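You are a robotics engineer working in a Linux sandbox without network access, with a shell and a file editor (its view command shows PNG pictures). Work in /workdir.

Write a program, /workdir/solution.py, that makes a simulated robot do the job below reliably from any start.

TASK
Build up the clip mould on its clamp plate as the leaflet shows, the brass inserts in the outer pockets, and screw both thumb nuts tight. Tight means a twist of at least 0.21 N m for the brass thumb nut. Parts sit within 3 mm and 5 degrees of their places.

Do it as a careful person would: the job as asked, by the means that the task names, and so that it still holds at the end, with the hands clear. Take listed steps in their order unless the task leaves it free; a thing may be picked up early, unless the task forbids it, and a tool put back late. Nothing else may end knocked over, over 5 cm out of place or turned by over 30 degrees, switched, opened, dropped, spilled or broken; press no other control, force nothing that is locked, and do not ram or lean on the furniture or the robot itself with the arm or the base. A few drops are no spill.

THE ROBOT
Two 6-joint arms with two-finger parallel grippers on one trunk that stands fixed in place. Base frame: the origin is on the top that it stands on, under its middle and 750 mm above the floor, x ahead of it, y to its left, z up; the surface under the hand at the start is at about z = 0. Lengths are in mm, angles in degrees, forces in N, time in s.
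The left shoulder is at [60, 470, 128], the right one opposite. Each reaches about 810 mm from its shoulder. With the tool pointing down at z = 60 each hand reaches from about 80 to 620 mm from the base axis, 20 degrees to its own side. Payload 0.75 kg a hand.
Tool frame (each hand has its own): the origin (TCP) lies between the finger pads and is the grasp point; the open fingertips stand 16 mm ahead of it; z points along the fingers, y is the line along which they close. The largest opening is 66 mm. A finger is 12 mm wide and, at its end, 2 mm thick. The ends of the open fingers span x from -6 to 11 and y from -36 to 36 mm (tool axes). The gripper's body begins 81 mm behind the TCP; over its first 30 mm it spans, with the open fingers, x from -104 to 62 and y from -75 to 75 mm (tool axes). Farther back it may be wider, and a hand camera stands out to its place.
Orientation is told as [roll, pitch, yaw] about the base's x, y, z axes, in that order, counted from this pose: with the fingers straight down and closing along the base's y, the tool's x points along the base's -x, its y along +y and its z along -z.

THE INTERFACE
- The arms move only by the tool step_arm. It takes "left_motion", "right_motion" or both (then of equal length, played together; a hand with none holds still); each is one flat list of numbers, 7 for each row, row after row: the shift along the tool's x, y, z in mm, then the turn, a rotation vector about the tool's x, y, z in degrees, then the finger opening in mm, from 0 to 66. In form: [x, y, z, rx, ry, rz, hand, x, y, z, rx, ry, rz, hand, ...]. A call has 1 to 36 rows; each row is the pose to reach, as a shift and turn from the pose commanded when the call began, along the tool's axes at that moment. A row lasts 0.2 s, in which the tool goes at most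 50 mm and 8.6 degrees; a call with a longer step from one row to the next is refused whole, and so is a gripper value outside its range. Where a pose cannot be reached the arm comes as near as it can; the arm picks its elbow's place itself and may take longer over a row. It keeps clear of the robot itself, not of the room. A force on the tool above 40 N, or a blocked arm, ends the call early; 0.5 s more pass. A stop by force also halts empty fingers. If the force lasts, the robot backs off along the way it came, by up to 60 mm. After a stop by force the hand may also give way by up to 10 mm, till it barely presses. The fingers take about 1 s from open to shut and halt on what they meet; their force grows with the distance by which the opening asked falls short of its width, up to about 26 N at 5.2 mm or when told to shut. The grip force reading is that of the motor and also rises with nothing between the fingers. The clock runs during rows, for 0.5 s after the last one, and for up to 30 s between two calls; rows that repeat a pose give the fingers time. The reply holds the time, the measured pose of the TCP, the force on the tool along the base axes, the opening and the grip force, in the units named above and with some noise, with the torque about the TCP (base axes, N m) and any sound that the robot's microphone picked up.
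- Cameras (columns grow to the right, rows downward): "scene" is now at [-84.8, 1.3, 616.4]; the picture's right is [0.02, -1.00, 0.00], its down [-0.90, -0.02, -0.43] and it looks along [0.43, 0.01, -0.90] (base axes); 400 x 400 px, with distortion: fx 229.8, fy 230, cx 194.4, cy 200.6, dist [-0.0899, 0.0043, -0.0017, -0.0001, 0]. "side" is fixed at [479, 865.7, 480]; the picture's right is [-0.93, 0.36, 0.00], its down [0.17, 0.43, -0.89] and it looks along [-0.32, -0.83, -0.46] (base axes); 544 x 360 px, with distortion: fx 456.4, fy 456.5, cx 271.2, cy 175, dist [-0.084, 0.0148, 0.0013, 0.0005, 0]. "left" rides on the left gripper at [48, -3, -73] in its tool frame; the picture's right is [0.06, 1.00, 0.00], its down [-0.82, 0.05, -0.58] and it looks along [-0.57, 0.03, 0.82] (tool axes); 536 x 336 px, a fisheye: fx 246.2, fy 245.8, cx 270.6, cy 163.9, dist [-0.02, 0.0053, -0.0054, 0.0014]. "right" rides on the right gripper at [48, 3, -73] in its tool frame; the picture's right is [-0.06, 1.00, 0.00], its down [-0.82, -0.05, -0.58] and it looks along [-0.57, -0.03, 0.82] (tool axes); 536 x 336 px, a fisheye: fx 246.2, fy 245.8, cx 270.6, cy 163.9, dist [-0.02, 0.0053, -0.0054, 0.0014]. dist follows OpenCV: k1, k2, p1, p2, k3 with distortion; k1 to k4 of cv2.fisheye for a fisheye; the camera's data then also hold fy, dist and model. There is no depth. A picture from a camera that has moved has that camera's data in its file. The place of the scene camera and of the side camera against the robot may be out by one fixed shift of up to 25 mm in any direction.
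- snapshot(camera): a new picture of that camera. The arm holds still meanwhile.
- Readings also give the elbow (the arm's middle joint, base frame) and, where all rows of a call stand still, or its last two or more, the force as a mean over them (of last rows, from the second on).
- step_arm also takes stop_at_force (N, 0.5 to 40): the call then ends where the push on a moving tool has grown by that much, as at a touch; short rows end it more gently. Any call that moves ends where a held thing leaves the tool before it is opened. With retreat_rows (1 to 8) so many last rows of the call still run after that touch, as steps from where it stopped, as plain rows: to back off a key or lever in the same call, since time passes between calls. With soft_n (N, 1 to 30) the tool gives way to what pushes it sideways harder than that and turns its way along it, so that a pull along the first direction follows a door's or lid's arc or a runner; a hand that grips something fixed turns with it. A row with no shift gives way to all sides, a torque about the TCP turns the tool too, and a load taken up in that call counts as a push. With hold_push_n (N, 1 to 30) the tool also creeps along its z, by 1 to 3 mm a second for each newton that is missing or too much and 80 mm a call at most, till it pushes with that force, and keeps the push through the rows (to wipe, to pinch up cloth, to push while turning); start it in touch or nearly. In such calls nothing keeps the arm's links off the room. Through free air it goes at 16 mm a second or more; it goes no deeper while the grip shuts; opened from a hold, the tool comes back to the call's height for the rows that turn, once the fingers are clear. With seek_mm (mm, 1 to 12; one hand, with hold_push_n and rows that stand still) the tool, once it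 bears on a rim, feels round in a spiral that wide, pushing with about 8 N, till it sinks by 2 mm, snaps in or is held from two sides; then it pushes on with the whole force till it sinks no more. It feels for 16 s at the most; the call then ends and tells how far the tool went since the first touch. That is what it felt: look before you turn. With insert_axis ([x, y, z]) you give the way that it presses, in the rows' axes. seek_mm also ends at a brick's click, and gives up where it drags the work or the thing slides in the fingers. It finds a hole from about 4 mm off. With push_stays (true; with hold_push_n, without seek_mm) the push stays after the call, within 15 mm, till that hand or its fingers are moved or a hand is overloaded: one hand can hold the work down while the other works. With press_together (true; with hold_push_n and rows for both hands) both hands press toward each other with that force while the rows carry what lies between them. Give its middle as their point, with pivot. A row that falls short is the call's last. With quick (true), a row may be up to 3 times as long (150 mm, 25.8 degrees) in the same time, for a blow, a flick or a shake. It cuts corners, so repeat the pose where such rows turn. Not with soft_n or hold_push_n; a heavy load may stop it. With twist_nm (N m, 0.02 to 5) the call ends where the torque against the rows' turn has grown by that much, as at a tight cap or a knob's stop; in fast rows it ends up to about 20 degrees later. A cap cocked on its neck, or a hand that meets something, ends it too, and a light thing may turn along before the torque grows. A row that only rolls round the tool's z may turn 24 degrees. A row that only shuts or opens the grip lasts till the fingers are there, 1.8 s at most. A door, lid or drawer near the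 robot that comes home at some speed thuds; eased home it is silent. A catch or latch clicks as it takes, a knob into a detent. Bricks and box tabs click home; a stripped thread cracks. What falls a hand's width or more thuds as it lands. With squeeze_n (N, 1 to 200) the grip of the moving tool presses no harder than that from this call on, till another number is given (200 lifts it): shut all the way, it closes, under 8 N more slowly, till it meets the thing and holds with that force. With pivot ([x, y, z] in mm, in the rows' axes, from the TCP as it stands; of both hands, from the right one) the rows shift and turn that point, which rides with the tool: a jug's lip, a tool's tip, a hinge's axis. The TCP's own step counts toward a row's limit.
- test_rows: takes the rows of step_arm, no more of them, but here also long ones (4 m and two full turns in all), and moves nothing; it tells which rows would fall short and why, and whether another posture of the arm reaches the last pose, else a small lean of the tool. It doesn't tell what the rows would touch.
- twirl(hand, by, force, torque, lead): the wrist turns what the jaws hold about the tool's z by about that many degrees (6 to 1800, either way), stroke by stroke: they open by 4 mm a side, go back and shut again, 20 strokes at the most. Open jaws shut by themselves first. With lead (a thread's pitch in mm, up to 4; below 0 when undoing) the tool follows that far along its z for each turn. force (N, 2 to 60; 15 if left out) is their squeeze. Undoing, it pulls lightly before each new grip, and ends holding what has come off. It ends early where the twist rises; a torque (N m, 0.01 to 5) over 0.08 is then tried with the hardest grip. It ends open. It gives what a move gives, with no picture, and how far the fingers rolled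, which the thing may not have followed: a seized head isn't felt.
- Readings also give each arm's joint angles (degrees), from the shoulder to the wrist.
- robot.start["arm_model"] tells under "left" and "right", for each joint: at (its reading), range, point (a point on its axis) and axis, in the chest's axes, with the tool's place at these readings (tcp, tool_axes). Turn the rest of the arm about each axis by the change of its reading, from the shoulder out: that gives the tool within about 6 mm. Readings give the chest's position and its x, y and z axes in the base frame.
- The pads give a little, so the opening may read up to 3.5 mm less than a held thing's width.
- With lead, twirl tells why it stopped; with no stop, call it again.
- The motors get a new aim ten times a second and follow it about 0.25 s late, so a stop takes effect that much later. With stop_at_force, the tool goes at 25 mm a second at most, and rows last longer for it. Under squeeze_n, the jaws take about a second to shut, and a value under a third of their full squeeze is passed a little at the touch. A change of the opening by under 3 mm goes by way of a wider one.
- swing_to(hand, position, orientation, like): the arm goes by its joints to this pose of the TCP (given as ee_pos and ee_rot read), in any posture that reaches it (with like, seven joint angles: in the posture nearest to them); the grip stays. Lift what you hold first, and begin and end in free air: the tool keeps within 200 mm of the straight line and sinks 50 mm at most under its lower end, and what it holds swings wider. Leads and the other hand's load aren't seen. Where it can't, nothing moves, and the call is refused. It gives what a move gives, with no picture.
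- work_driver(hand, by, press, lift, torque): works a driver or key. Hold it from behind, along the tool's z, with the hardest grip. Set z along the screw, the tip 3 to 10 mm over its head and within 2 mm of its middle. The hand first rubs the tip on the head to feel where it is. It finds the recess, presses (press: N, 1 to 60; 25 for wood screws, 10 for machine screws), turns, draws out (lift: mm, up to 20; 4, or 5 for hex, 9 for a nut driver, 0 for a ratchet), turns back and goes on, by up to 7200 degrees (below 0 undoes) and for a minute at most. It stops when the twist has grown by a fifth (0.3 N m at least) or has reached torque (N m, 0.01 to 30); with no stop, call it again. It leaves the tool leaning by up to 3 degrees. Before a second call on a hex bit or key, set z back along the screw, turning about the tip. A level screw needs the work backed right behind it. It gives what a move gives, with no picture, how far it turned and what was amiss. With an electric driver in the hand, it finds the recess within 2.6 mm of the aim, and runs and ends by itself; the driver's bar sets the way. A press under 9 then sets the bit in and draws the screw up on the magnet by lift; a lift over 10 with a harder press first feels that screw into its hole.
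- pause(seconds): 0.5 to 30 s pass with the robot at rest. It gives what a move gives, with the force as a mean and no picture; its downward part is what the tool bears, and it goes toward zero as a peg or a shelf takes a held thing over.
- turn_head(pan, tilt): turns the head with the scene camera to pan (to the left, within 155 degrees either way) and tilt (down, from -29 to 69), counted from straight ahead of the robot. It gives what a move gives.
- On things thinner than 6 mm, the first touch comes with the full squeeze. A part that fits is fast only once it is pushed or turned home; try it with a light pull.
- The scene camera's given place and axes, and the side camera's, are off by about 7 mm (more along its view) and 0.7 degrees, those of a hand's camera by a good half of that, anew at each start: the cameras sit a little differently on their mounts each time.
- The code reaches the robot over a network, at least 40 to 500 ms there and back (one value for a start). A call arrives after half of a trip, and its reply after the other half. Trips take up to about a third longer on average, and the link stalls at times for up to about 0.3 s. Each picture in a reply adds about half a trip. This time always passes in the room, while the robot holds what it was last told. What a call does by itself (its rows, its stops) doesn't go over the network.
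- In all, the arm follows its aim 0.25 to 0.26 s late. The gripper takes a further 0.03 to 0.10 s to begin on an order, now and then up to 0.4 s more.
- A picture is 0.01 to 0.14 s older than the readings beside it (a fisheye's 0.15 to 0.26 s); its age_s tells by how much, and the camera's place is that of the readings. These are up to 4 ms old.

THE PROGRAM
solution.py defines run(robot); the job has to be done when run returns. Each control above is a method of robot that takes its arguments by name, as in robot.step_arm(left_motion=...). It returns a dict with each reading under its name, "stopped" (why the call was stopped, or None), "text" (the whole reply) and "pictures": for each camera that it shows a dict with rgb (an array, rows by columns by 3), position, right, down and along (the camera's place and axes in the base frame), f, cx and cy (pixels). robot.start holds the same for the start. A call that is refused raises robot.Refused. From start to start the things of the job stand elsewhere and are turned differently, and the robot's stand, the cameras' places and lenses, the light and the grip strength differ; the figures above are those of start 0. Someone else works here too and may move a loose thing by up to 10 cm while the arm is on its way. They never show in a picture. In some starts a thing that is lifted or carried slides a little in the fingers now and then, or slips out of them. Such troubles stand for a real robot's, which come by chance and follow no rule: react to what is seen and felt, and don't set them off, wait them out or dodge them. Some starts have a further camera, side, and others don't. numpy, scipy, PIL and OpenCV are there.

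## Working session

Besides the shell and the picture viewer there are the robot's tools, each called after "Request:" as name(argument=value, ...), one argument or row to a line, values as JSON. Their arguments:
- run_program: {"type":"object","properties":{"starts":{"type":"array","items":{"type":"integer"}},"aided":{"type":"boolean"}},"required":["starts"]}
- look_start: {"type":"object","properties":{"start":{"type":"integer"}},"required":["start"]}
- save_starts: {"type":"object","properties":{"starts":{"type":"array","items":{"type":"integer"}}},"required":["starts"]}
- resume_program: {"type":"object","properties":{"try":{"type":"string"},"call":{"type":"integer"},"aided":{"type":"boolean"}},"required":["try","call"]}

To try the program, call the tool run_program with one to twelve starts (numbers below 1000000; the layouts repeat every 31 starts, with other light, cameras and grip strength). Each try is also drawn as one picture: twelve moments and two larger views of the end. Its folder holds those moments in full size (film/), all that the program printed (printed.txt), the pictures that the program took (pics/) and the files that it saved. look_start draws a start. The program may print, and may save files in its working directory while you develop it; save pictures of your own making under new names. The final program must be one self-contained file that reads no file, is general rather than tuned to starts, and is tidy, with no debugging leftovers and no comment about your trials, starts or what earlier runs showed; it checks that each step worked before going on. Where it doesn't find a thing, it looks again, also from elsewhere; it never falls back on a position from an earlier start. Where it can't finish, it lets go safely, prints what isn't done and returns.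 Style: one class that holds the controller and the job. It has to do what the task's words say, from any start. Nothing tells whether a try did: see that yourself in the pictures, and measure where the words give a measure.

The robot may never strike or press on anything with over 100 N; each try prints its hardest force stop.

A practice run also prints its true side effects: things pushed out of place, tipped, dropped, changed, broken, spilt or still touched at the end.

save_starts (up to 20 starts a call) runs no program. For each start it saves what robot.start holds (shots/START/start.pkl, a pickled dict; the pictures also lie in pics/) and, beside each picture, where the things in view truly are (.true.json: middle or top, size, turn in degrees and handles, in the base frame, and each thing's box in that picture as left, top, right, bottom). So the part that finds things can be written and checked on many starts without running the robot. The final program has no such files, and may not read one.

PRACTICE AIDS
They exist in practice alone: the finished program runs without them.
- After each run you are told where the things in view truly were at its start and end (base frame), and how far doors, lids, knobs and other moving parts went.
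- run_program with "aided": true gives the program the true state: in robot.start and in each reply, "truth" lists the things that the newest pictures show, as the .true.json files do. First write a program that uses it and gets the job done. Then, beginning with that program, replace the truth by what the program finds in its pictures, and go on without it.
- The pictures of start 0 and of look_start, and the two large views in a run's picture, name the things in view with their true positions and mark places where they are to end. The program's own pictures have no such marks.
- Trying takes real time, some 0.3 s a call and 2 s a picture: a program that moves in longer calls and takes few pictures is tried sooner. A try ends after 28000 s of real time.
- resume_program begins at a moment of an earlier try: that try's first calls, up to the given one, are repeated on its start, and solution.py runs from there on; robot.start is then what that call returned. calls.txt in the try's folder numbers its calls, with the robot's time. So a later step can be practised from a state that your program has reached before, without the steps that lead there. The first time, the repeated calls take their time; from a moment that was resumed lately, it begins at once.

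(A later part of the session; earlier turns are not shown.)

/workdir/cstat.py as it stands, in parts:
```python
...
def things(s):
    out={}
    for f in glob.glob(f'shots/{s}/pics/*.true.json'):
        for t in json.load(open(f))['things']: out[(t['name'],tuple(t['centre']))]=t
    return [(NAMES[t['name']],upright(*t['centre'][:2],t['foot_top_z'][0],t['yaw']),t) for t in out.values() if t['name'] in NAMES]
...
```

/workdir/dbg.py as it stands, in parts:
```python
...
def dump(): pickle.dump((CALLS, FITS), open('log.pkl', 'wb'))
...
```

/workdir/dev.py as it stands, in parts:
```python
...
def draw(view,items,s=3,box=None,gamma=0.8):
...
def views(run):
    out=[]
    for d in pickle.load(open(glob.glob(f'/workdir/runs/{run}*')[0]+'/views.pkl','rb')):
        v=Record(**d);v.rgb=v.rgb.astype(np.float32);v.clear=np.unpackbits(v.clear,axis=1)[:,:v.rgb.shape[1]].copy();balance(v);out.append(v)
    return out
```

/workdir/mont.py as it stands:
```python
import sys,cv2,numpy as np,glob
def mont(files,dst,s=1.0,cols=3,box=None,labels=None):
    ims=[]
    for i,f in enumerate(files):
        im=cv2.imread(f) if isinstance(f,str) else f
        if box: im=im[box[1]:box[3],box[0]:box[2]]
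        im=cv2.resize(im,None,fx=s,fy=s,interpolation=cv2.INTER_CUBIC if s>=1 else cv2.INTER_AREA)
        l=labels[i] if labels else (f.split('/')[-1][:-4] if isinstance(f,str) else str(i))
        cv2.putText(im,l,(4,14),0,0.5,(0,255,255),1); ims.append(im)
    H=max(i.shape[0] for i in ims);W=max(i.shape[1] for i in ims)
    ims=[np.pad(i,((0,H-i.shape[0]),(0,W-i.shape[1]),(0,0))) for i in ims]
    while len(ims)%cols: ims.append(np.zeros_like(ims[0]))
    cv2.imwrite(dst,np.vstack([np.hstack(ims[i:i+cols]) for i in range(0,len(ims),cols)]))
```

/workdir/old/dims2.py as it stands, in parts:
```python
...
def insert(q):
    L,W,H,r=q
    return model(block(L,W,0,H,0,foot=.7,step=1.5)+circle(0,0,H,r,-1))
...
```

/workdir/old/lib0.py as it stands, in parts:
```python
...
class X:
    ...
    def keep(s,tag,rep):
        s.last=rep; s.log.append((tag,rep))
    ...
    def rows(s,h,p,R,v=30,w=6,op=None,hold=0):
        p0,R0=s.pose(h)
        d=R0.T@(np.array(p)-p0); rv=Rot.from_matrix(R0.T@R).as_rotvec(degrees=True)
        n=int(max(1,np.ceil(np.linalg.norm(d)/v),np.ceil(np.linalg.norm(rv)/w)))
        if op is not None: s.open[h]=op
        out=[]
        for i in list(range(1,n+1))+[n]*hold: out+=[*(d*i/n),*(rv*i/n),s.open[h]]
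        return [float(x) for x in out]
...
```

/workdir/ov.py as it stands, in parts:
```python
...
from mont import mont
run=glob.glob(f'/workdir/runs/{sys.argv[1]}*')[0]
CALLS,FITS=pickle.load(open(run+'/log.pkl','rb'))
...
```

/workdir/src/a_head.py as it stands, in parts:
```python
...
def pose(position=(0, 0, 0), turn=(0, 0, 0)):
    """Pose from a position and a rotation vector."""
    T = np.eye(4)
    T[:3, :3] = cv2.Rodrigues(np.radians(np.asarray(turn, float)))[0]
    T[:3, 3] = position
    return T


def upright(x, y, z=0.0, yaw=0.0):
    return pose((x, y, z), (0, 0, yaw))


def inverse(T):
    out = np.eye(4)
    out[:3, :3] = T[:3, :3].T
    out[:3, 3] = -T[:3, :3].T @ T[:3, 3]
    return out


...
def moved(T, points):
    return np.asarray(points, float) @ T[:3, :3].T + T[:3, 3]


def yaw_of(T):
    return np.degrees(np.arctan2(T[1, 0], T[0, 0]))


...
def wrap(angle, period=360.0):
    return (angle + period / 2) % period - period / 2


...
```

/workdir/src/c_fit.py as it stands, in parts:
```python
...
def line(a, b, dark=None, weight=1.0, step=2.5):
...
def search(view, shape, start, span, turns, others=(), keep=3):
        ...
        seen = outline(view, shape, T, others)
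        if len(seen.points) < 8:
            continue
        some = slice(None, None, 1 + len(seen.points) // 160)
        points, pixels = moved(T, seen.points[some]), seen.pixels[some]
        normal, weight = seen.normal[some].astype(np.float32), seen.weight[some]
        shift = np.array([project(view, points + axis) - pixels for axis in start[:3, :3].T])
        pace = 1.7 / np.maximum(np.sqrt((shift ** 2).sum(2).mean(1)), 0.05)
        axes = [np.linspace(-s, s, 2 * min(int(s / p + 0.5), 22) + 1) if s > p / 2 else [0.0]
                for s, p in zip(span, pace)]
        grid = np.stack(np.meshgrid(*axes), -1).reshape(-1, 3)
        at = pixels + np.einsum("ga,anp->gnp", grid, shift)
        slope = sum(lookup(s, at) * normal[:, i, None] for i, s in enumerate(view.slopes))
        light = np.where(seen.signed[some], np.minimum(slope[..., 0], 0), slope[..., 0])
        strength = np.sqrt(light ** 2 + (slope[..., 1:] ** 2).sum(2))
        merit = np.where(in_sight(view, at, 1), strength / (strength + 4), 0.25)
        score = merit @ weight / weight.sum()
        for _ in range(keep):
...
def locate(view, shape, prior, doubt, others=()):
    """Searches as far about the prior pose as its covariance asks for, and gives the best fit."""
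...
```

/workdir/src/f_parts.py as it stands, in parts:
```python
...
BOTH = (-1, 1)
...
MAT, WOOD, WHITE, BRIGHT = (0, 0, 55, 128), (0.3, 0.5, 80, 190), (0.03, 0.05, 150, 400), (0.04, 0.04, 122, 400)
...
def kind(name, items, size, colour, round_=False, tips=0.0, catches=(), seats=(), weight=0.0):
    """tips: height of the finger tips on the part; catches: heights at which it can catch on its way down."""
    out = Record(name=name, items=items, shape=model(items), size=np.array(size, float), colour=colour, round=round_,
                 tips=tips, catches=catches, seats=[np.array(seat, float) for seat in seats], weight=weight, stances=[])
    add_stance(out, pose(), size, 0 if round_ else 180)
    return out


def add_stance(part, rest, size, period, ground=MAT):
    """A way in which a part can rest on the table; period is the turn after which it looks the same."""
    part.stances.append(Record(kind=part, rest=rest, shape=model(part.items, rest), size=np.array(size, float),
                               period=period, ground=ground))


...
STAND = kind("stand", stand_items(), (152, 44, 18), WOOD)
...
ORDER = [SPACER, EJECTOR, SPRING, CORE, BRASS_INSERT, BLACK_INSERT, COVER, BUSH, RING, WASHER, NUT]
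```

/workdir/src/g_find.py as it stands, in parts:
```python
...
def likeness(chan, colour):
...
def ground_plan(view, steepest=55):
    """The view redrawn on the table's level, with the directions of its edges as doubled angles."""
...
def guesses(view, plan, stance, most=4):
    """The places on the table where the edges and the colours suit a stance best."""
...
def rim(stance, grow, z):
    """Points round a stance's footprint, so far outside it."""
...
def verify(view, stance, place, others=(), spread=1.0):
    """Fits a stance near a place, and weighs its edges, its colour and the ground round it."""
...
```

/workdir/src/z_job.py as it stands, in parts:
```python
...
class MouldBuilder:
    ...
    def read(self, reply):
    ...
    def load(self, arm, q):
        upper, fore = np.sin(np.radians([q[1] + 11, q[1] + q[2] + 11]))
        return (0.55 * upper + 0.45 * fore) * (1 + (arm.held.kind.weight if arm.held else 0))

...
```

View /workdir/v/a.png

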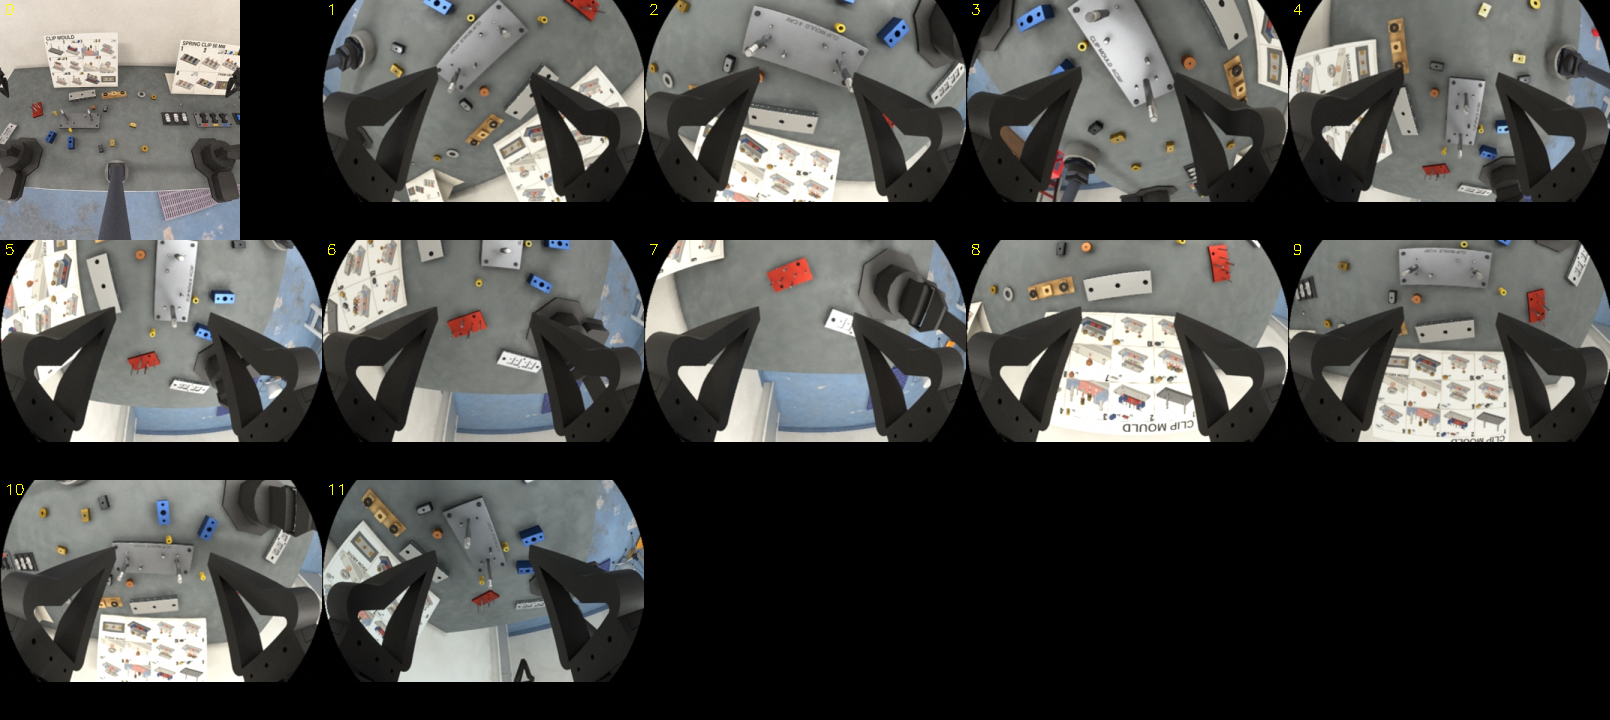

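```bash
cd /workdir && python - <<'E'
import re
p='src/c_fit.py';s=open(p).read()
s=s.replace("""        axes = [np.linspace(-s, s, 2 * min(int(s / p + 0.5), 22) + 1) if s > p / 2 else [0.0]
                for s, p in zip(span, pace)]""","""        pace *= max(np.prod(2 * span / pace + 2) / 9000, 1) ** 0.5
        axes = [np.linspace(-s, s, 2 * int(s / p + 0.5) + 1) if s > p / 2 else [0.0] for s, p in zip(span, pace)]""")
open(p,'w').write(s)
p='dev.py';s=open(p).read()
s=s.replace("glob.glob(f'/workdir/runs/{run}*')[0]+'/views.pkl'","f'/workdir/runs/{run}/views.pkl'")
open(p,'w').write(s)
p='ov.py';s=open(p).read()
s=s.replace("run=glob.glob(f'/workdir/runs/{sys.argv[1]}*')[0]","run=sorted(glob.glob(f'/workdir/runs/{sys.argv[1]}*'))[0]")
open(p,'w').write(s)
E
cat > t_det.py <<'E'
from dev import *
from cstat import things
import time
from multiprocessing import Pool
cv2.setNumThreads(1)
def one(s):
    V=views(f'019_start{s}');tr=things(s);rows=[]
    for i,v in enumerate(V[2:],2):
        t=time.time();plan=ground_plan(v)
        for k in ORDER+[STAND]:
            for j,st in enumerate(k.stances):
                for sc,T in guesses(v,plan,st):
                    r=verify(v,st,T)
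                    d=[(np.linalg.norm(r.T[:2,3]-t2[:2,3]),kk.name) for kk,t2,_ in tr]
                    same=min([x for x,n in d if n==k.name],default=999)
                    rows.append(dict(s=s,i=i,kind=k.name,j=j,sc=sc,xy=r.T[:2,3],yaw=yaw_of(r.T),same=same,near=min(d),share=r.share,merit=r.merit,shown=r.shown,rms=r.rms,face=r.face,ground=r.ground,dist=r.distance,stray=r.stray))
        print(s,i,round(time.time()-t,1),flush=True)
    return rows
if __name__=='__main__':
    with Pool(2) as p: R=sum(p.map(one,[1,6,7,14,27,29]),[])
    pickle.dump(R,open('det.pkl','wb'))
E
OMP_NUM_THREADS=1 python t_det.py | awk '{s+=$3;n++} END{print s/n,n}'
python - <<'E'
import json,glob,numpy as np
for s in range(31):
    out={}
    for f in glob.glob(f'/workdir/shots/{s}/pics/*.true.json'):
        for t in json.load(open(f))['things']:
            if 'leaf' in t['name'] or 'holder' in t['name'] or 'clamp' in t['name']: out[t['name'],tuple(t['centre'])]=(t['size'],t['yaw'])
    print(s,out)
E
```

```text
4.45317 126
0 {}
1 {}
2 {}
3 {}
4 {}
5 {}
6 {}
7 {}
8 {}
9 {}
10 {}
11 {}
12 {}
13 {}
14 {}
15 {}
16 {}
17 {}
18 {}
19 {}
20 {}
21 {}
22 {}
23 {}
24 {}
25 {}
26 {}
27 {}
28 {}
29 {}
30 {}
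```

```bash
cd /workdir && cat > t2.py <<'E'
import pickle,numpy as np
R=pickle.load(open('det.pkl','rb'))
np.set_printoptions(precision=2,suppress=True,linewidth=170)
for k in dict.fromkeys(r['kind'] for r in R):
  for j in (0,1):
    A=[r for r in R if r['kind']==k and r['j']==j]
    if not A: continue
    for lab,B in (('T',[r for r in A if r['same']<22]),('F',[r for r in A if r['same']>=22])):
        if not B: continue
        q=(5,25,50) if lab=='T' else (50,90,100)
        print(f'{k:14}{j} {lab} {len(B):4}',*[f"{n} {np.percentile([r[n] for r in B],q)}" for n in ('sc','share','face','ground')])
E
python t2.py
```

```text
spacer        0 T  143 sc [0.52 0.56 0.75] share [0.41 0.47 0.93] face [0.18 0.42 0.65] ground [0.43 0.58 0.66]
spacer        0 F   23 sc [0.55 0.81 0.87] share [0.52 0.95 1.  ] face [0.4  0.92 0.99] ground [0.65 0.77 0.78]
ejector plate 0 T   39 sc [0.55 0.76 0.88] share [0.77 0.87 0.91] face [0.45 0.67 0.79] ground [0.38 0.57 0.73]
ejector plate 0 F    4 sc [0.79 0.82 0.82] share [0.74 0.84 0.86] face [0.72 0.74 0.75] ground [0.28 0.4  0.41]
spring        0 T  100 sc [0.57 0.78 0.86] share [0.38 0.81 0.91] face [0.27 0.57 0.76] ground [0.56 0.72 0.76]
spring        0 F  303 sc [0.77 0.88 1.01] share [0.45 0.68 1.  ] face [0.13 0.44 0.82] ground [0.14 0.66 0.96]
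spring        1 T  108 sc [0.59 0.66 0.71] share [0.51 0.61 0.67] face [0.37 0.49 0.61] ground [0.49 0.6  0.74]
spring        1 F  295 sc [0.63 0.74 0.83] share [0.67 0.85 0.99] face [0.41 0.64 0.86] ground [0.29 0.62 0.98]
core plate    0 T   38 sc [0.56 0.73 0.94] share [0.86 0.9  0.93] face [0.87 0.92 0.93] ground [0.72 0.94 0.97]
core plate    0 F  138 sc [0.56 0.76 0.93] share [0.46 0.66 0.96] face [0.87 0.98 1.  ] ground [0.83 0.97 0.99]
brass insert  0 T  110 sc [0.57 0.85 0.94] share [0.77 0.93 0.96] face [0.32 0.6  0.72] ground [0.35 0.63 0.75]
brass insert  0 F  233 sc [0.63 0.71 1.02] share [0.57 0.72 0.99] face [0.62 0.74 0.85] ground [0.28 0.9  0.99]
black insert  0 T  110 sc [0.71 0.82 0.87] share [0.54 0.73 0.88] face [0.49 0.88 0.95] ground [0.68 0.79 0.92]
black insert  0 F  391 sc [0.75 0.85 1.  ] share [0.58 0.89 1.  ] face [0.9  0.98 0.99] ground [0.68 0.94 0.99]
cover plate   0 T   60 sc [0.64 0.92 1.06] share [0.97 0.98 0.99] face [0.87 0.95 0.96] ground [0.85 0.92 0.96]
cover plate   0 F  307 sc [0.6  0.84 1.12] share [0.49 0.82 1.  ] face [0.77 0.93 1.  ] ground [0.74 0.96 0.99]
sprue bush    0 T   50 sc [0.66 0.79 0.9 ] share [0.39 0.9  0.95] face [0.48 0.69 0.88] ground [0.65 0.7  0.79]
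sprue bush    0 F  157 sc [0.63 0.7  0.82] share [0.61 0.75 0.93] face [0.01 0.29 0.66] ground [0.13 0.31 0.67]
sprue bush    1 T   46 sc [0.52 0.56 0.57] share [0.32 0.4  0.5 ] face [0.39 0.51 0.63] ground [0.61 0.76 0.86]
sprue bush    1 F  199 sc [0.56 0.61 0.64] share [0.53 0.69 0.8 ] face [0.38 0.55 0.76] ground [0.11 0.52 0.99]
locating ring 0 T   49 sc [0.72 0.98 1.08] share [0.97 0.98 0.99] face [0.92 0.96 0.98] ground [0.93 0.97 0.99]
locating ring 0 F  340 sc [0.56 0.67 1.05] share [0.37 0.62 0.97] face [0.89 0.98 1.  ] ground [0.42 0.67 1.  ]
washer        0 T   74 sc [0.65 0.71 0.79] share [0.76 0.83 0.94] face [0.03 0.21 0.74] ground [0.   0.   0.02]
washer        0 F  274 sc [0.6  0.76 0.91] share [0.52 0.7  1.  ] face [0.   0.87 0.97] ground [0.4  0.85 1.  ]
washer        1 T   80 sc [0.63 0.71 0.77] share [0.75 0.83 0.94] face [0.01 0.18 0.59] ground [0.34 0.55 0.63]
washer        1 F  251 sc [0.61 0.77 0.87] share [0.5 0.7 1. ] face [0.   0.92 0.98] ground [0.   0.01 0.89]
thumb nut     0 T   32 sc [0.79 0.93 1.04] share [0.91 0.93 0.97] face [0.6  0.8  0.95] ground [0.52 0.68 0.8 ]
thumb nut     0 F   75 sc [0.89 1.09 1.15] share [0.92 0.99 1.  ] face [0.72 0.98 0.99] ground [0.74 0.99 1.  ]
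stand         0 F  173 sc [0.65 0.88 1.05] share [0.67 0.97 1.  ] face [0.58 0.82 0.97] ground [0.69 0.96 0.99]
```

```bash
cd /workdir && cat > t3.py <<'E'
from dev import *
from cstat import things
R=pickle.load(open('det.pkl','rb'))
K={k.name:k for k in ORDER+[STAND]}
for s in (1,6,7,14,27,29):
    acc=[]
    for i in sorted({r['i'] for r in R if r['s']==s}):
        if i==2: continue
        A=[r for r in R if r['s']==s and r['i']==i and r['share']>.8 and r['face']>.35 and r['ground']>.35 and r['shown']>.85]
        A.sort(key=lambda r:-r['merit']);keep=[]
        for r in A:
            def clash(a,b):
                if {a['kind'],b['kind']}=={'stand','washer'}: return False
                d=np.abs(moved(inverse(upright(*a['xy'],0,a['yaw'])),[*b['xy'],0])[:2])
                return (d<K[a['kind']].size[:2]/2+4).all()
            if not any(clash(a,r) or clash(r,a) for a in keep): keep.append(r)
        acc+=keep
    cl=[]
    for r in acc:
        for c in cl:
            if c[0]['kind']==r['kind'] and c[0]['j']==r['j'] and np.linalg.norm(c[0]['xy']-r['xy'])<22: c.append(r);break
        else: cl.append([r])
    print('== start',s,'missed',[(k.name,T[:2,3]) for k,T,_ in things(s) if not any(c[0]['kind']==k.name and np.linalg.norm(c[0]['xy']-T[:2,3])<30 for c in cl)])
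    print('   true counts',[(c[0]['kind'][:7],len(c)) for c in cl if min(r['same'] for r in c)<28])
    for c in cl:
        if min(r['same'] for r in c)>=28:
            r=max(c,key=lambda r:r['merit']);print('  ',r['kind'],r['j'],r['xy'].round(),'n',len(c),'view',r['i'],*[f"{n} {r[n]:.2f}" for n in ('share','face','ground','merit','rms','dist','stray')],'near',r['near'][1],round(r['near'][0]))
E
python t3.py
```

```text
== start 1 missed []
   true counts [('locatin', 6), ('brass i', 8), ('brass i', 7), ('spring', 7), ('cover p', 6), ('thumb n', 6), ('spring', 4), ('spacer', 4), ('black i', 5), ('black i', 6), ('sprue b', 3), ('spring', 3), ('ejector', 6), ('core pl', 3), ('spring', 2), ('spacer', 3), ('washer', 5), ('washer', 3)]
   stand 0 [ 465. -241.] n 6 view 21 share 0.97 face 0.82 ground 0.87 merit 148.40 rms 0.36 dist 425.66 stray 1.13 near washer 50
   thumb nut 0 [ 311. -408.] n 4 view 17 share 1.00 face 0.97 ground 0.80 merit 73.45 rms 0.34 dist 453.18 stray 0.22 near brass insert 142
   black insert 0 [ 260. -571.] n 1 view 17 share 0.85 face 0.95 ground 0.80 merit 40.15 rms 0.53 dist 570.15 stray 1.25 near brass insert 309
== start 6 missed []
   true counts [('cover p', 7), ('spacer', 9), ('washer', 6), ('sprue b', 10), ('locatin', 6), ('spring', 5), ('brass i', 7), ('black i', 6), ('spacer', 5), ('brass i', 5), ('black i', 9), ('washer', 4), ('thumb n', 2), ('spring', 4), ('core pl', 4), ('ejector', 1), ('spring', 1)]
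   stand 0 [ 370. -291.] n 7 view 10 share 0.97 face 0.88 ground 0.99 merit 159.60 rms 0.33 dist 372.01 stray 0.60 near washer 51
   thumb nut 0 [ 299. -402.] n 5 view 11 share 0.98 face 0.99 ground 0.92 merit 72.62 rms 0.33 dist 419.23 stray 0.23 near washer 78
   spring 1 [ 68. -92.] n 1 view 12 share 0.91 face 0.56 ground 0.80 merit 19.83 rms 0.51 dist 384.91 stray 0.74 near brass insert 13
== start 7 missed []
   true counts [('core pl', 4), ('cover p', 2), ('locatin', 5), ('washer', 5), ('spring', 1), ('ejector', 1), ('black i', 3), ('brass i', 5), ('brass i', 5), ('spring', 1), ('sprue b', 2), ('thumb n', 5), ('black i', 3), ('washer', 4), ('cover p', 4), ('locatin', 4), ('spacer', 5), ('brass i', 1), ('spring', 3), ('sprue b', 2), ('black i', 1), ('washer', 1), ('core pl', 4), ('spring', 1), ('spring', 2), ('ejector', 1), ('spacer', 1), ('spring', 3), ('black i', 1)]
   stand 0 [ 438. -239.] n 7 view 6 share 1.00 face 0.71 ground 0.94 merit 165.40 rms 0.33 dist 476.18 stray 0.82 near washer 34
   thumb nut 0 [ 284. -323.] n 7 view 7 share 0.98 face 0.98 ground 0.93 merit 71.33 rms 0.35 dist 418.21 stray 0.34 near thumb nut 62
   stand 0 [ 422. -224.] n 3 view 15 share 0.95 face 0.64 ground 0.78 merit 144.04 rms 0.35 dist 380.09 stray 0.45 near washer 49
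== start 14 missed []
   true counts [('locatin', 6), ('sprue b', 9), ('cover p', 6), ('spring', 6), ('brass i', 5), ('spring', 3), ('core pl', 5), ('spring', 2), ('ejector', 2), ('spacer', 3), ('spacer', 1), ('black i', 5), ('black i', 4), ('washer', 3), ('thumb n', 6), ('brass i', 5), ('washer', 2), ('spring', 1)]
   stand 0 [ 452. -151.] n 5 view 20 share 0.92 face 0.87 ground 0.98 merit 143.20 rms 0.29 dist 385.52 stray 1.09 near washer 50
   thumb nut 0 [ 188. -212.] n 3 view 16 share 0.98 face 0.80 ground 0.82 merit 71.42 rms 0.33 dist 442.82 stray 0.27 near black insert 109
== start 27 missed []
   true counts [('ejector', 5), ('locatin', 6), ('brass i', 9), ('washer', 4), ('spring', 4), ('spacer', 4), ('black i', 3), ('spring', 2), ('spring', 5), ('cover p', 4), ('brass i', 8), ('black i', 5), ('thumb n', 3), ('sprue b', 5), ('washer', 2), ('spring', 3), ('spacer', 2), ('core pl', 4), ('black i', 1)]
   thumb nut 0 [ 197. -283.] n 4 view 5 share 0.97 face 0.92 ground 0.72 merit 71.56 rms 0.43 dist 371.46 stray 0.44 near thumb nut 94
   stand 0 [ 454. -260.] n 6 view 11 share 0.96 face 0.81 ground 0.85 merit 144.40 rms 0.38 dist 426.50 stray 0.66 near washer 48
== start 29 missed []
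   true counts [('cover p', 7), ('core pl', 5), ('spacer', 11), ('black i', 6), ('brass i', 9), ('sprue b', 9), ('spacer', 5), ('spring', 6), ('spring', 8), ('brass i', 5), ('washer', 3), ('ejector', 5), ('black i', 3), ('locatin', 4), ('thumb n', 4), ('washer', 3), ('spring', 1)]
   stand 0 [ 467. -147.] n 5 view 20 share 0.98 face 0.88 ground 0.99 merit 152.20 rms 0.30 dist 390.65 stray 0.53 near washer 49
   thumb nut 0 [ 227. -159.] n 8 view 15 share 0.99 face 0.88 ground 0.76 merit 76.10 rms 0.21 dist 308.44 stray 0.28 near brass insert 74
```

```bash
cd /workdir && cat > t1.py <<'E'
from dev import *
ims=[]
for s in (1,4,6,7,11,14,17,27,29):
    V=views(f'019_start{s}');ims.append(V[2].rgb[...,::-1].astype(np.uint8)[10:240].copy())
mont(ims,'v/a.png',1.3,3,labels=[str(s) for s in (1,4,6,7,11,14,17,27,29)])
E
python t1.py; python - <<'E'
import sys; sys.path.insert(0,'/workdir')
from cstat import *
G=[]
for s in range(31):
    th=things(s);g=[]
    for i,(k,T,t) in enumerate(th):
        for k2,T2,t2 in th[:i]:
            a=moved(T,rim(k.stances[0],0,0));b=moved(T2,rim(k2.stances[0],0,0))
            g.append((np.linalg.norm(a[:,None,:2]-b[None,:,:2],axis=2).min().round(),k.name[:6],k2.name[:6]))
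    G.append(sorted(g)[0])
print(sorted(G))
E
```

```text
[(np.float64(16.0), 'cover ', 'black '), (np.float64(18.0), 'black ', 'black '), (np.float64(20.0), 'black ', 'brass '), (np.float64(20.0), 'cover ', 'black '), (np.float64(20.0), 'cover ', 'core p'), (np.float64(20.0), 'cover ', 'core p'), (np.float64(21.0), 'black ', 'brass '), (np.float64(21.0), 'brass ', 'black '), (np.float64(21.0), 'brass ', 'spacer'), (np.float64(22.0), 'cover ', 'ejecto'), (np.float64(22.0), 'locati', 'black '), (np.float64(23.0), 'brass ', 'brass '), (np.float64(23.0), 'brass ', 'brass '), (np.float64(24.0), 'spring', 'spacer'), (np.float64(25.0), 'brass ', 'black '), (np.float64(25.0), 'brass ', 'black '), (np.float64(26.0), 'cover ', 'brass '), (np.float64(27.0), 'brass ', 'spacer'), (np.float64(27.0), 'sprue ', 'black '), (np.float64(29.0), 'brass ', 'black '), (np.float64(29.0), 'core p', 'spring'), (np.float64(29.0), 'spacer', 'spring'), (np.float64(30.0), 'cover ', 'black '), (np.float64(31.0), 'cover ', 'black '), (np.float64(32.0), 'brass ', 'black '), (np.float64(32.0), 'ejecto', 'spacer'), (np.float64(33.0), 'sprue ', 'brass '), (np.float64(34.0), 'cover ', 'brass '), (np.float64(35.0), 'locati', 'brass '), (np.float64(36.0), 'black ', 'brass '), (np.float64(38.0), 'cover ', 'black ')]
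```

View /workdir/v/a.png

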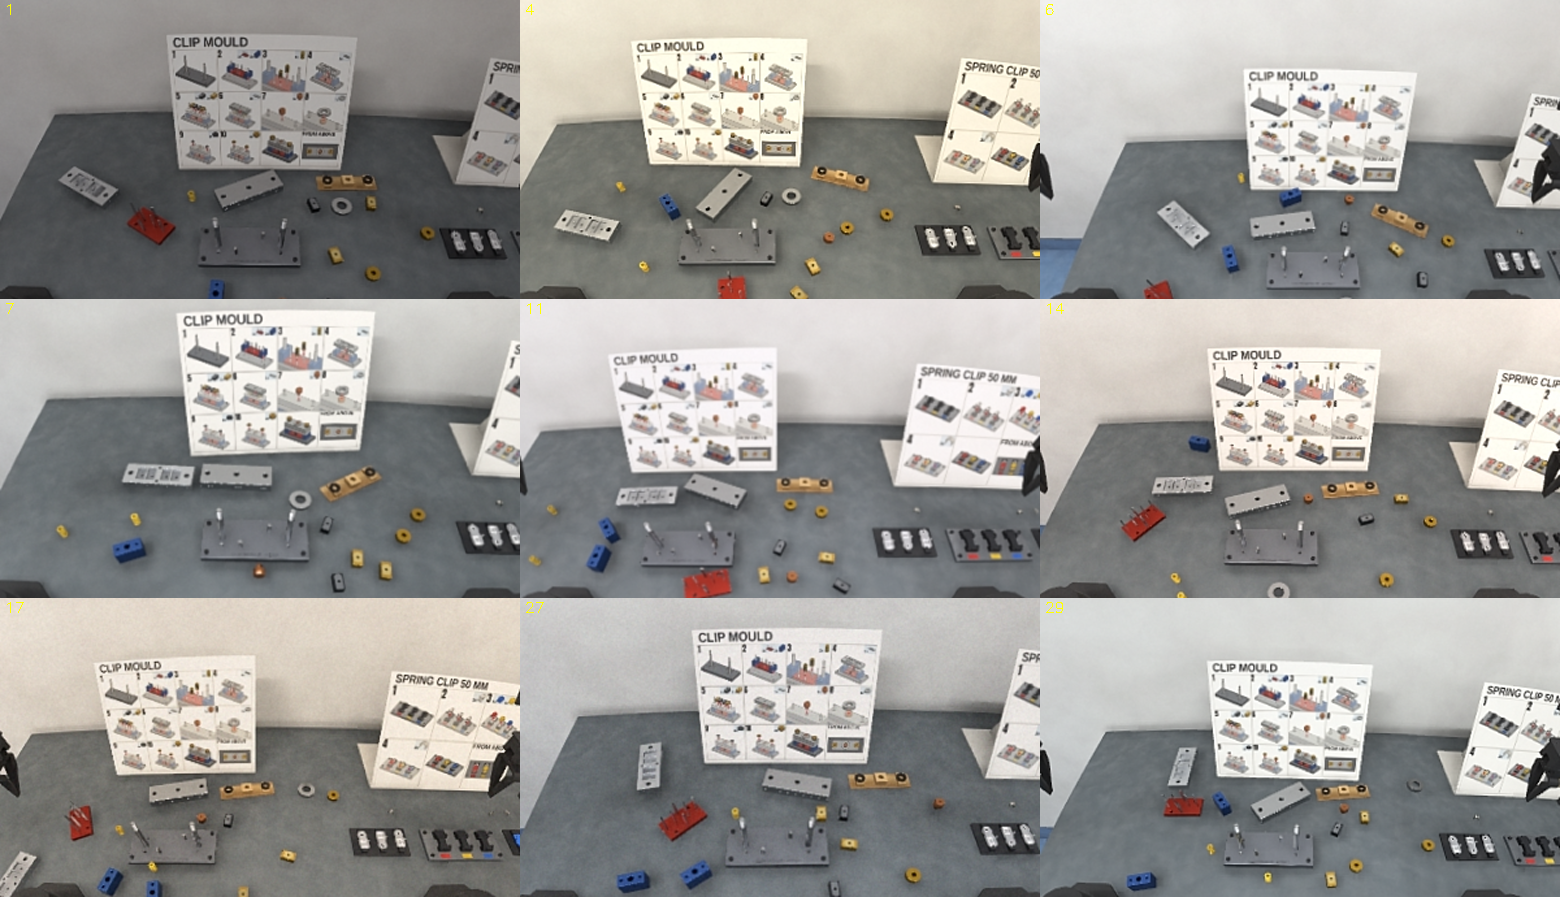

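```bash
cd /workdir && cat > t1.py <<'E'
from dev import *
import time
def leaflet_items():
    items = line((0, -210, 0), (0, 210, 0), (0, 0, -1), step=6)
    for a in BOTH:
        items += line((0, a * 210, 0), (0, a * 210, 110), (0, a, 0), step=3)
    return items + [Record(box=np.array([(1, -210, 0), (150, 210, 297)]))]
LEAFLET=kind("leaflet", leaflet_items(), (40, 420, 265), WHITE)
add_stance(LEAFLET,pose(turn=(0,25,0)),(40,420,265),180)
st=LEAFLET.stances[1]
ims=[]
for s in (1,4,6,7,11,14,17,27,29):
    v=views(f'019_start{s}')[2];t=time.time();it=[]
    for sc,T in guesses(v,ground_plan(v),st,6):
        r=locate(v,st.shape,inverse(v.T)@upright(*T[:2,3],0,wrap(yaw_of(T),180)),(5,25,.5,.1,.1,2));P=v.T@r.T
        print(s,f'{sc:.2f}',T[:2,3].round(),P[:2,3].round(),f'yaw {yaw_of(P):.1f} share {r.share:.2f} n {r.count:.0f}',round(time.time()-t,1))
        if r.share>.7: it.append((st.shape,r.T,()))
    ims.append(draw(v,it,1.3,(0,10,400,240),1))
mont(ims,'v/a.png',1,3)
E
python t1.py
```

```text
1 1.08 [538.  -3.] [535.  -4.] yaw -0.3 share 0.84 n 112 1.4
1 1.07 [536. -31.] [535.  -4.] yaw -0.3 share 0.84 n 112 1.5
1 0.99 [538.  27.] [535.  -4.] yaw -0.3 share 0.84 n 112 1.5
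1 0.98 [536. -61.] [535.  -4.] yaw -0.3 share 0.84 n 112 1.5
1 0.91 [538.  57.] [535.  -4.] yaw -0.4 share 0.84 n 112 1.6
1 0.90 [536. -91.] [535. -30.] yaw -0.3 share 0.77 n 103 1.6
4 1.13 [568. 131.] [567. 158.] yaw -2.0 share 0.86 n 115 1.2
4 1.11 [571. 163.] [567. 158.] yaw -2.0 share 0.86 n 114 1.2
4 1.05 [571. 192.] [567. 158.] yaw -2.0 share 0.86 n 114 1.3
4 1.04 [568. 102.] [567. 158.] yaw -2.0 share 0.86 n 115 1.3
4 0.94 [571. 221.] [567. 158.] yaw -2.0 share 0.86 n 114 1.4
4 0.94 [565.  77.] [566. 131.] yaw -1.9 share 0.75 n 100 1.4
6 1.14 [484. -86.] [481. -84.] yaw -0.5 share 0.82 n 110 1.2
6 1.08 [ 481. -114.] [481. -84.] yaw -0.4 share 0.82 n 109 1.2
6 1.04 [484. -56.] [481. -97.] yaw -0.4 share 0.78 n 104 1.3
6 1.00 [ 484. -141.] [481. -97.] yaw -0.4 share 0.78 n 104 1.3
6 0.96 [484. -26.] [481. -84.] yaw -0.5 share 0.82 n 110 1.3
6 0.94 [ 481. -168.] [481. -97.] yaw -0.4 share 0.77 n 103 1.4
7 1.08 [574. -50.] [572. -48.] yaw 2.9 share 0.85 n 115 1.5
7 1.06 [574. -78.] [572. -48.] yaw 2.9 share 0.85 n 115 1.6
7 1.01 [ 577. -104.] [572. -48.] yaw 2.9 share 0.85 n 115 1.6
7 1.00 [571. -24.] [572. -48.] yaw 2.9 share 0.85 n 115 1.6
7 0.93 [571.   4.] [572. -48.] yaw 2.9 share 0.85 n 115 1.7
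7 0.93 [ 577. -133.] [574. -77.] yaw 3.0 share 0.76 n 103 1.7
11 1.20 [550. 203.] [549. 200.] yaw 0.1 share 0.82 n 110 1.1
11 1.18 [550. 233.] [549. 200.] yaw 0.1 share 0.82 n 110 1.1
11 1.10 [550. 173.] [549. 199.] yaw 0.1 share 0.82 n 110 1.1
11 1.09 [550. 263.] [549. 200.] yaw 0.1 share 0.83 n 110 1.2
11 1.01 [550. 144.] [549. 199.] yaw 0.1 share 0.82 n 110 1.2
11 1.00 [550. 293.] [549. 225.] yaw -0.2 share 0.83 n 111 1.2
14 1.18 [544.  -3.] [542.  -5.] yaw -0.0 share 0.75 n 100 1.3
14 1.10 [544.  26.] [542.   3.] yaw -0.1 share 0.75 n 100 1.3
14 1.08 [544. -32.] [542.  -5.] yaw -0.0 share 0.75 n 100 1.4
14 1.01 [544.  55.] [542.   3.] yaw -0.1 share 0.75 n 100 1.4
14 1.00 [544. -61.] [542.  -5.] yaw -0.0 share 0.75 n 100 1.4
14 0.93 [544.  83.] [542.   4.] yaw -0.1 share 0.75 n 100 1.5
17 1.17 [541. 215.] [540. 202.] yaw 0.4 share 0.77 n 102 1.1
17 1.09 [541. 185.] [540. 202.] yaw 0.4 share 0.77 n 102 1.2
17 1.08 [541. 246.] [540. 203.] yaw 0.4 share 0.77 n 102 1.2
17 1.00 [541. 154.] [540. 202.] yaw 0.4 share 0.77 n 102 1.2
17 1.00 [541. 276.] [540. 213.] yaw 0.3 share 0.75 n 100 1.3
17 0.92 [541. 307.] [540. 309.] yaw 0.3 share 0.53 n 71 1.3
27 1.18 [543. -41.] [542. -27.] yaw -0.2 share 0.89 n 119 1.5
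27 1.13 [543. -12.] [542. -27.] yaw -0.2 share 0.90 n 120 1.6
27 1.09 [543. -71.] [542. -27.] yaw -0.2 share 0.90 n 120 1.6
27 1.05 [543.  17.] [542. -27.] yaw -0.2 share 0.89 n 119 1.6
27 1.00 [ 543. -100.] [542. -41.] yaw -0.1 share 0.88 n 118 1.7
27 0.96 [543.  47.] [542. -27.] yaw -0.2 share 0.89 n 119 1.7
29 1.16 [529.  27.] [526.  26.] yaw -2.2 share 0.87 n 116 0.9
29 1.06 [529.  -4.] [526.  12.] yaw -2.2 share 0.84 n 112 0.9
29 1.04 [529.  58.] [526.  26.] yaw -2.2 share 0.87 n 116 0.9
29 1.01 [526. -32.] [526.  12.] yaw -2.2 share 0.83 n 111 1.0
29 0.95 [532.  86.] [527.  26.] yaw -2.2 share 0.88 n 117 1.0
29 0.93 [526. -62.] [526.  12.] yaw -2.1 share 0.83 n 111 1.0
```

```bash
cd /workdir && cat > t1.py <<'E'
from dev import *
import time
def boards(view):
    plan = ground_plan(view, 60)
    def brush(x, y):
        return np.ones((int(y / plan.cell) | 1, int(x / plan.cell) | 1), np.uint8)
    white = ((likeness(plan.chan, WHITE) > 0.3) & plan.seen).astype(np.uint8)
    white = cv2.morphologyEx(white, cv2.MORPH_OPEN, brush(0, 6))
    cv2.fillPoly(white, cv2.findContours(white, cv2.RETR_EXTERNAL, cv2.CHAIN_APPROX_SIMPLE)[0], 1)
    white = cv2.morphologyEx(cv2.morphologyEx(white, cv2.MORPH_OPEN, brush(90, 30)), cv2.MORPH_CLOSE, brush(0, 90))
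    return plan,white
ims=[]
for s in (1,4,6,7,11,14,17,27,29):
    v=views(f'019_start{s}')[2];t=time.time()
    plan,w=boards(v)
    im=cv2.cvtColor(np.clip(plan.chan[...,0],0,255).astype(np.uint8),cv2.COLOR_GRAY2BGR);im[w>0,0]=0
    ims.append(im.transpose(1,0,2)[::-1,::-1][:170].copy())
mont(ims,'v/a.png',1,3)
E
python t1.py
```

```text
(no output)
```

View /workdir/v/a.png

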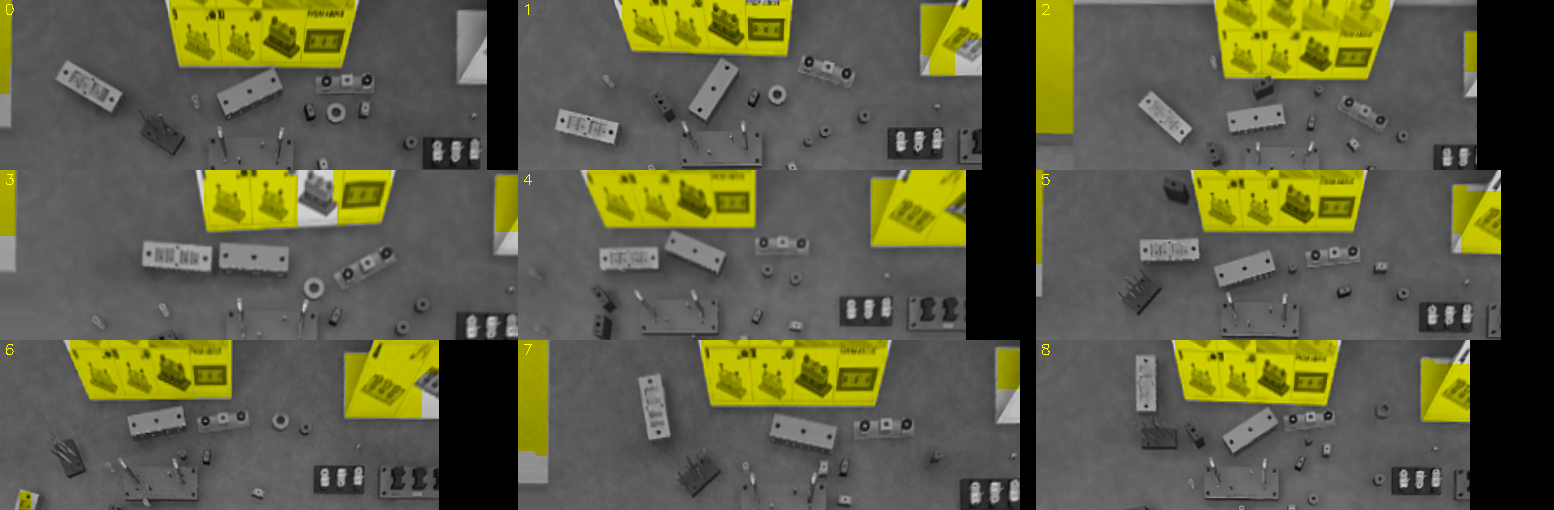

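```bash
cd /workdir && awk '/^def run/{n++} n>=1' runs/018_start0/solution.py | tail -42; cut -c1-170 runs/018_start0/dbg.txt | grep -v " fit " | tail -50; grep -n "RESULT\|=====" runs/014_start0/dbg.txt | tail -5; ls runs/014_start0/pics | tail -16
```

```text
def run(robot):
    b,e=restore(robot,'/workdir/runs/016_start0/cp_seated.pkl');L,R=b.arms;arm=R
    def st(tag): say(tag,'z %.1f'%b.tool(arm)[2,3],'roll %.1f lag %.2f'%(arm.q[5],arm.aim[5]-arm.q[5]),'open',arm.opening,b.reply['right_grip_force'],'F',np.array(b.reply['right_force']),'M',b.reply['right_ft_torque'])
    def nut():
        v=b.look(arm);b.sight(arm,v,model(b.built),MOULD)
        r=locate(v,NUT.shape,inverse(v.T)@b.place(MOULD)@pose((-66,0,100)),(.5,.5,4,1,1,.01));T=inverse(b.place(MOULD))@v.T@r.T;say('nut',twist(T),r.share);return T[2,3]
    def yaw():
        r=b.robot.snapshot(camera='right');return [t['yaw'] for t in truth(r,'nut') if t['centre'][2]>50]
    try:
        b.set_jaws(arm,0,squeeze_n=200);b.roll(arm,75);st(f'hard {yaw()}')
        for i in range(22):
            m=b.roll(arm,3);st(f'step {yaw()}')
        b.roll(arm,-(arm.aim[5]-arm.q[5]));st(f'relaxed {yaw()}');b.set_jaws(arm,38);st(f'open {yaw()}')
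        b.set_jaws(arm,0)
        for i in range(8): m=b.roll(arm,-2);st(f'undo {yaw()}')
        b.set_jaws(arm,38)
    except Trouble as t: print('trouble',t)
    finally: dump()
[3] hard [79.0] z 117.9 roll -85.0 lag 0.20 open 27.0 25.4 F [ 2.5  3.8 -0.9] M [-0.07, 0.11, 0.07]
[5] step [76.0] z 117.9 roll -82.1 lag 0.32 open 27.0 24.8 F [ 4.   4.4 -0.1] M [0.03, 0.05, 0.08]
[7] step [73.0] z 117.9 roll -79.2 lag 0.39 open 27.0 25.4 F [1.4 0.6 0.4] M [0.22, -0.05, 0.1]
[9] step [70.0] z 117.9 roll -76.1 lag 0.31 open 27.0 24.7 F [-1.  -4.3  0. ] M [0.3, -0.07, 0.07]
[11] step [67.0] z 117.9 roll -73.1 lag 0.31 open 27.0 25.0 F [-0.1 -3.7 -0.1] M [0.28, -0.04, 0.12]
[13] step [65.0] z 117.9 roll -70.4 lag 0.61 open 27.0 24.7 F [ 1.1  1.  -0.4] M [0.12, -0.02, 0.14]
[15] step [62.0] z 117.9 roll -67.2 lag 0.41 open 27.0 25.2 F [1.2 2.5 0. ] M [0.03, 0.02, 0.15]
[17] step [59.0] z 117.9 roll -64.6 lag 0.81 open 27.0 25.4 F [ 2.1  2.1 -0.1] M [-0.01, 0.05, 0.18]
[19] step [57.0] z 117.9 roll -61.6 lag 0.81 open 27.0 24.2 F [1.  1.5 0.4] M [0.05, 0.02, 0.23]
[21] step [54.0] z 117.9 roll -58.8 lag 1.01 open 27.0 24.5 F [1.9 1.3 0.7] M [0.0, 0.09, 0.2]
[23] step [52.0] z 117.9 roll -55.8 lag 1.00 open 27.0 24.6 F [ 1.8  1.5 -0.7] M [0.15, 0.04, 0.27]
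[25] step [50.0] z 118.0 roll -53.1 lag 1.29 open 27.0 24.6 F [1.1 0.4 0.1] M [0.12, 0.04, 0.24]
[27] step [48.0] z 117.9 roll -50.2 lag 1.43 open 27.0 24.4 F [ 1.2  1.7 -0.5] M [0.16, 0.07, 0.31]
[29] step [46.0] z 117.8 roll -47.3 lag 1.50 open 27.3 25.2 F [-2.  -4.6 -1.8] M [0.23, -0.3, 0.4]
[31] step [45.0] z 117.9 roll -44.5 lag 1.72 open 27.3 25.7 F [-1.2 -3.7 -0.5] M [0.16, -0.17, 0.34]
[33] step [44.0] z 117.9 roll -41.7 lag 1.92 open 27.5 25.5 F [0.2 0.  0.2] M [-0.03, -0.2, 0.4]
[35] step [44.0] z 117.8 roll -38.1 lag 1.33 open 27.8 26.1 F [ 1.  -1.7  0.1] M [0.21, 0.05, 0.31]
[37] step [44.0] z 118.0 roll -35.3 lag 1.50 open 28.1 25.5 F [2.2 0.3 4.1] M [-0.09, 0.06, 0.4]
[39] step [43.0] z 117.9 roll -32.3 lag 1.52 open 28.1 26.2 F [-0.3 -4.2  0.8] M [0.06, 0.04, 0.34]
[41] step [43.0] z 118.0 roll -28.9 lag 1.11 open 28.1 25.5 F [ 0.5 -4.1  6.2] M [0.13, -0.13, 0.33]
[43] step [43.0] z 117.8 roll -26.8 lag 2.02 open 27.8 25.9 F [ 0.9 -3.4  3.1] M [-0.21, -0.03, 0.45]
[45] step [40.0] z 117.7 roll -24.3 lag 2.50 open 27.8 25.7 F [-0.1 -3.6  3.3] M [-0.22, -0.06, 0.57]
[47] step [38.0] z 117.7 roll -21.5 lag 2.73 open 27.8 25.5 F [ 0.1 -3.2  1.7] M [-0.15, -0.02, 0.64]
[49] relaxed [38.0] z 117.8 roll -21.3 lag -0.23 open 27.8 25.7 F [-1.1 -3.3  2.2] M [-0.19, -0.05, 0.04]
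[51] open [38.0] z 117.9 roll -21.3 lag -0.23 open 37.8 0.1 F [-2.1 -3.7 -2.4] M [0.2, -0.12, 0.02]
[54] undo [38.0] z 118.0 roll -22.0 lag -1.52 open 27.8 25.9 F [-3.2 -8.9  0.9] M [0.03, -0.24, -0.27]
[56] undo [39.0] z 118.0 roll -24.0 lag -1.53 open 27.3 26.4 F [-1.2 -5.5  2.9] M [-0.22, 0.12, -0.37]
[58] undo [39.0] z 118.1 roll -26.4 lag -1.12 open 27.0 26.5 F [ -5.1 -13.5  -0.7] M [0.05, -0.16, -0.29]
[60] undo [39.0] z 118.1 roll -27.8 lag -1.72 open 27.0 26.1 F [-0.4 -3.3  8.7] M [-0.33, 0.11, -0.41]
[62] undo [40.0] z 118.2 roll -29.9 lag -1.60 open 26.7 26.1 F [ 0.  -4.3  6.7] M [-0.33, 0.16, -0.33]
[64] undo [40.0] z 118.1 roll -32.1 lag -1.42 open 26.7 26.2 F [-0.3 -4.5  7.3] M [-0.34, 0.16, -0.3]
[66] undo [41.0] z 118.2 roll -34.3 lag -1.24 open 26.5 26.0 F [-0.2 -5.5  7. ] M [-0.31, 0.2, -0.3]
[68] undo [41.0] z 118.2 roll -36.2 lag -1.34 open 26.5 26.2 F [ -3.5 -11.8  -0.3] M [0.13, 0.08, -0.28]
139:[127] ===== washer 0 right
157:[143] RESULT washer True
161:[147] ===== washer 1 right
169:[163] ===== washer 1 left
187:[179] RESULT washer True
430_right.json
430_right.png
439_left.json
439_left.png
441_left.json
441_left.png
445_left.json
445_left.png
447_left.json
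447_left.png
449_left.json
449_left.png
453_left.json
453_left.png
457_left.json
457_left.png
```

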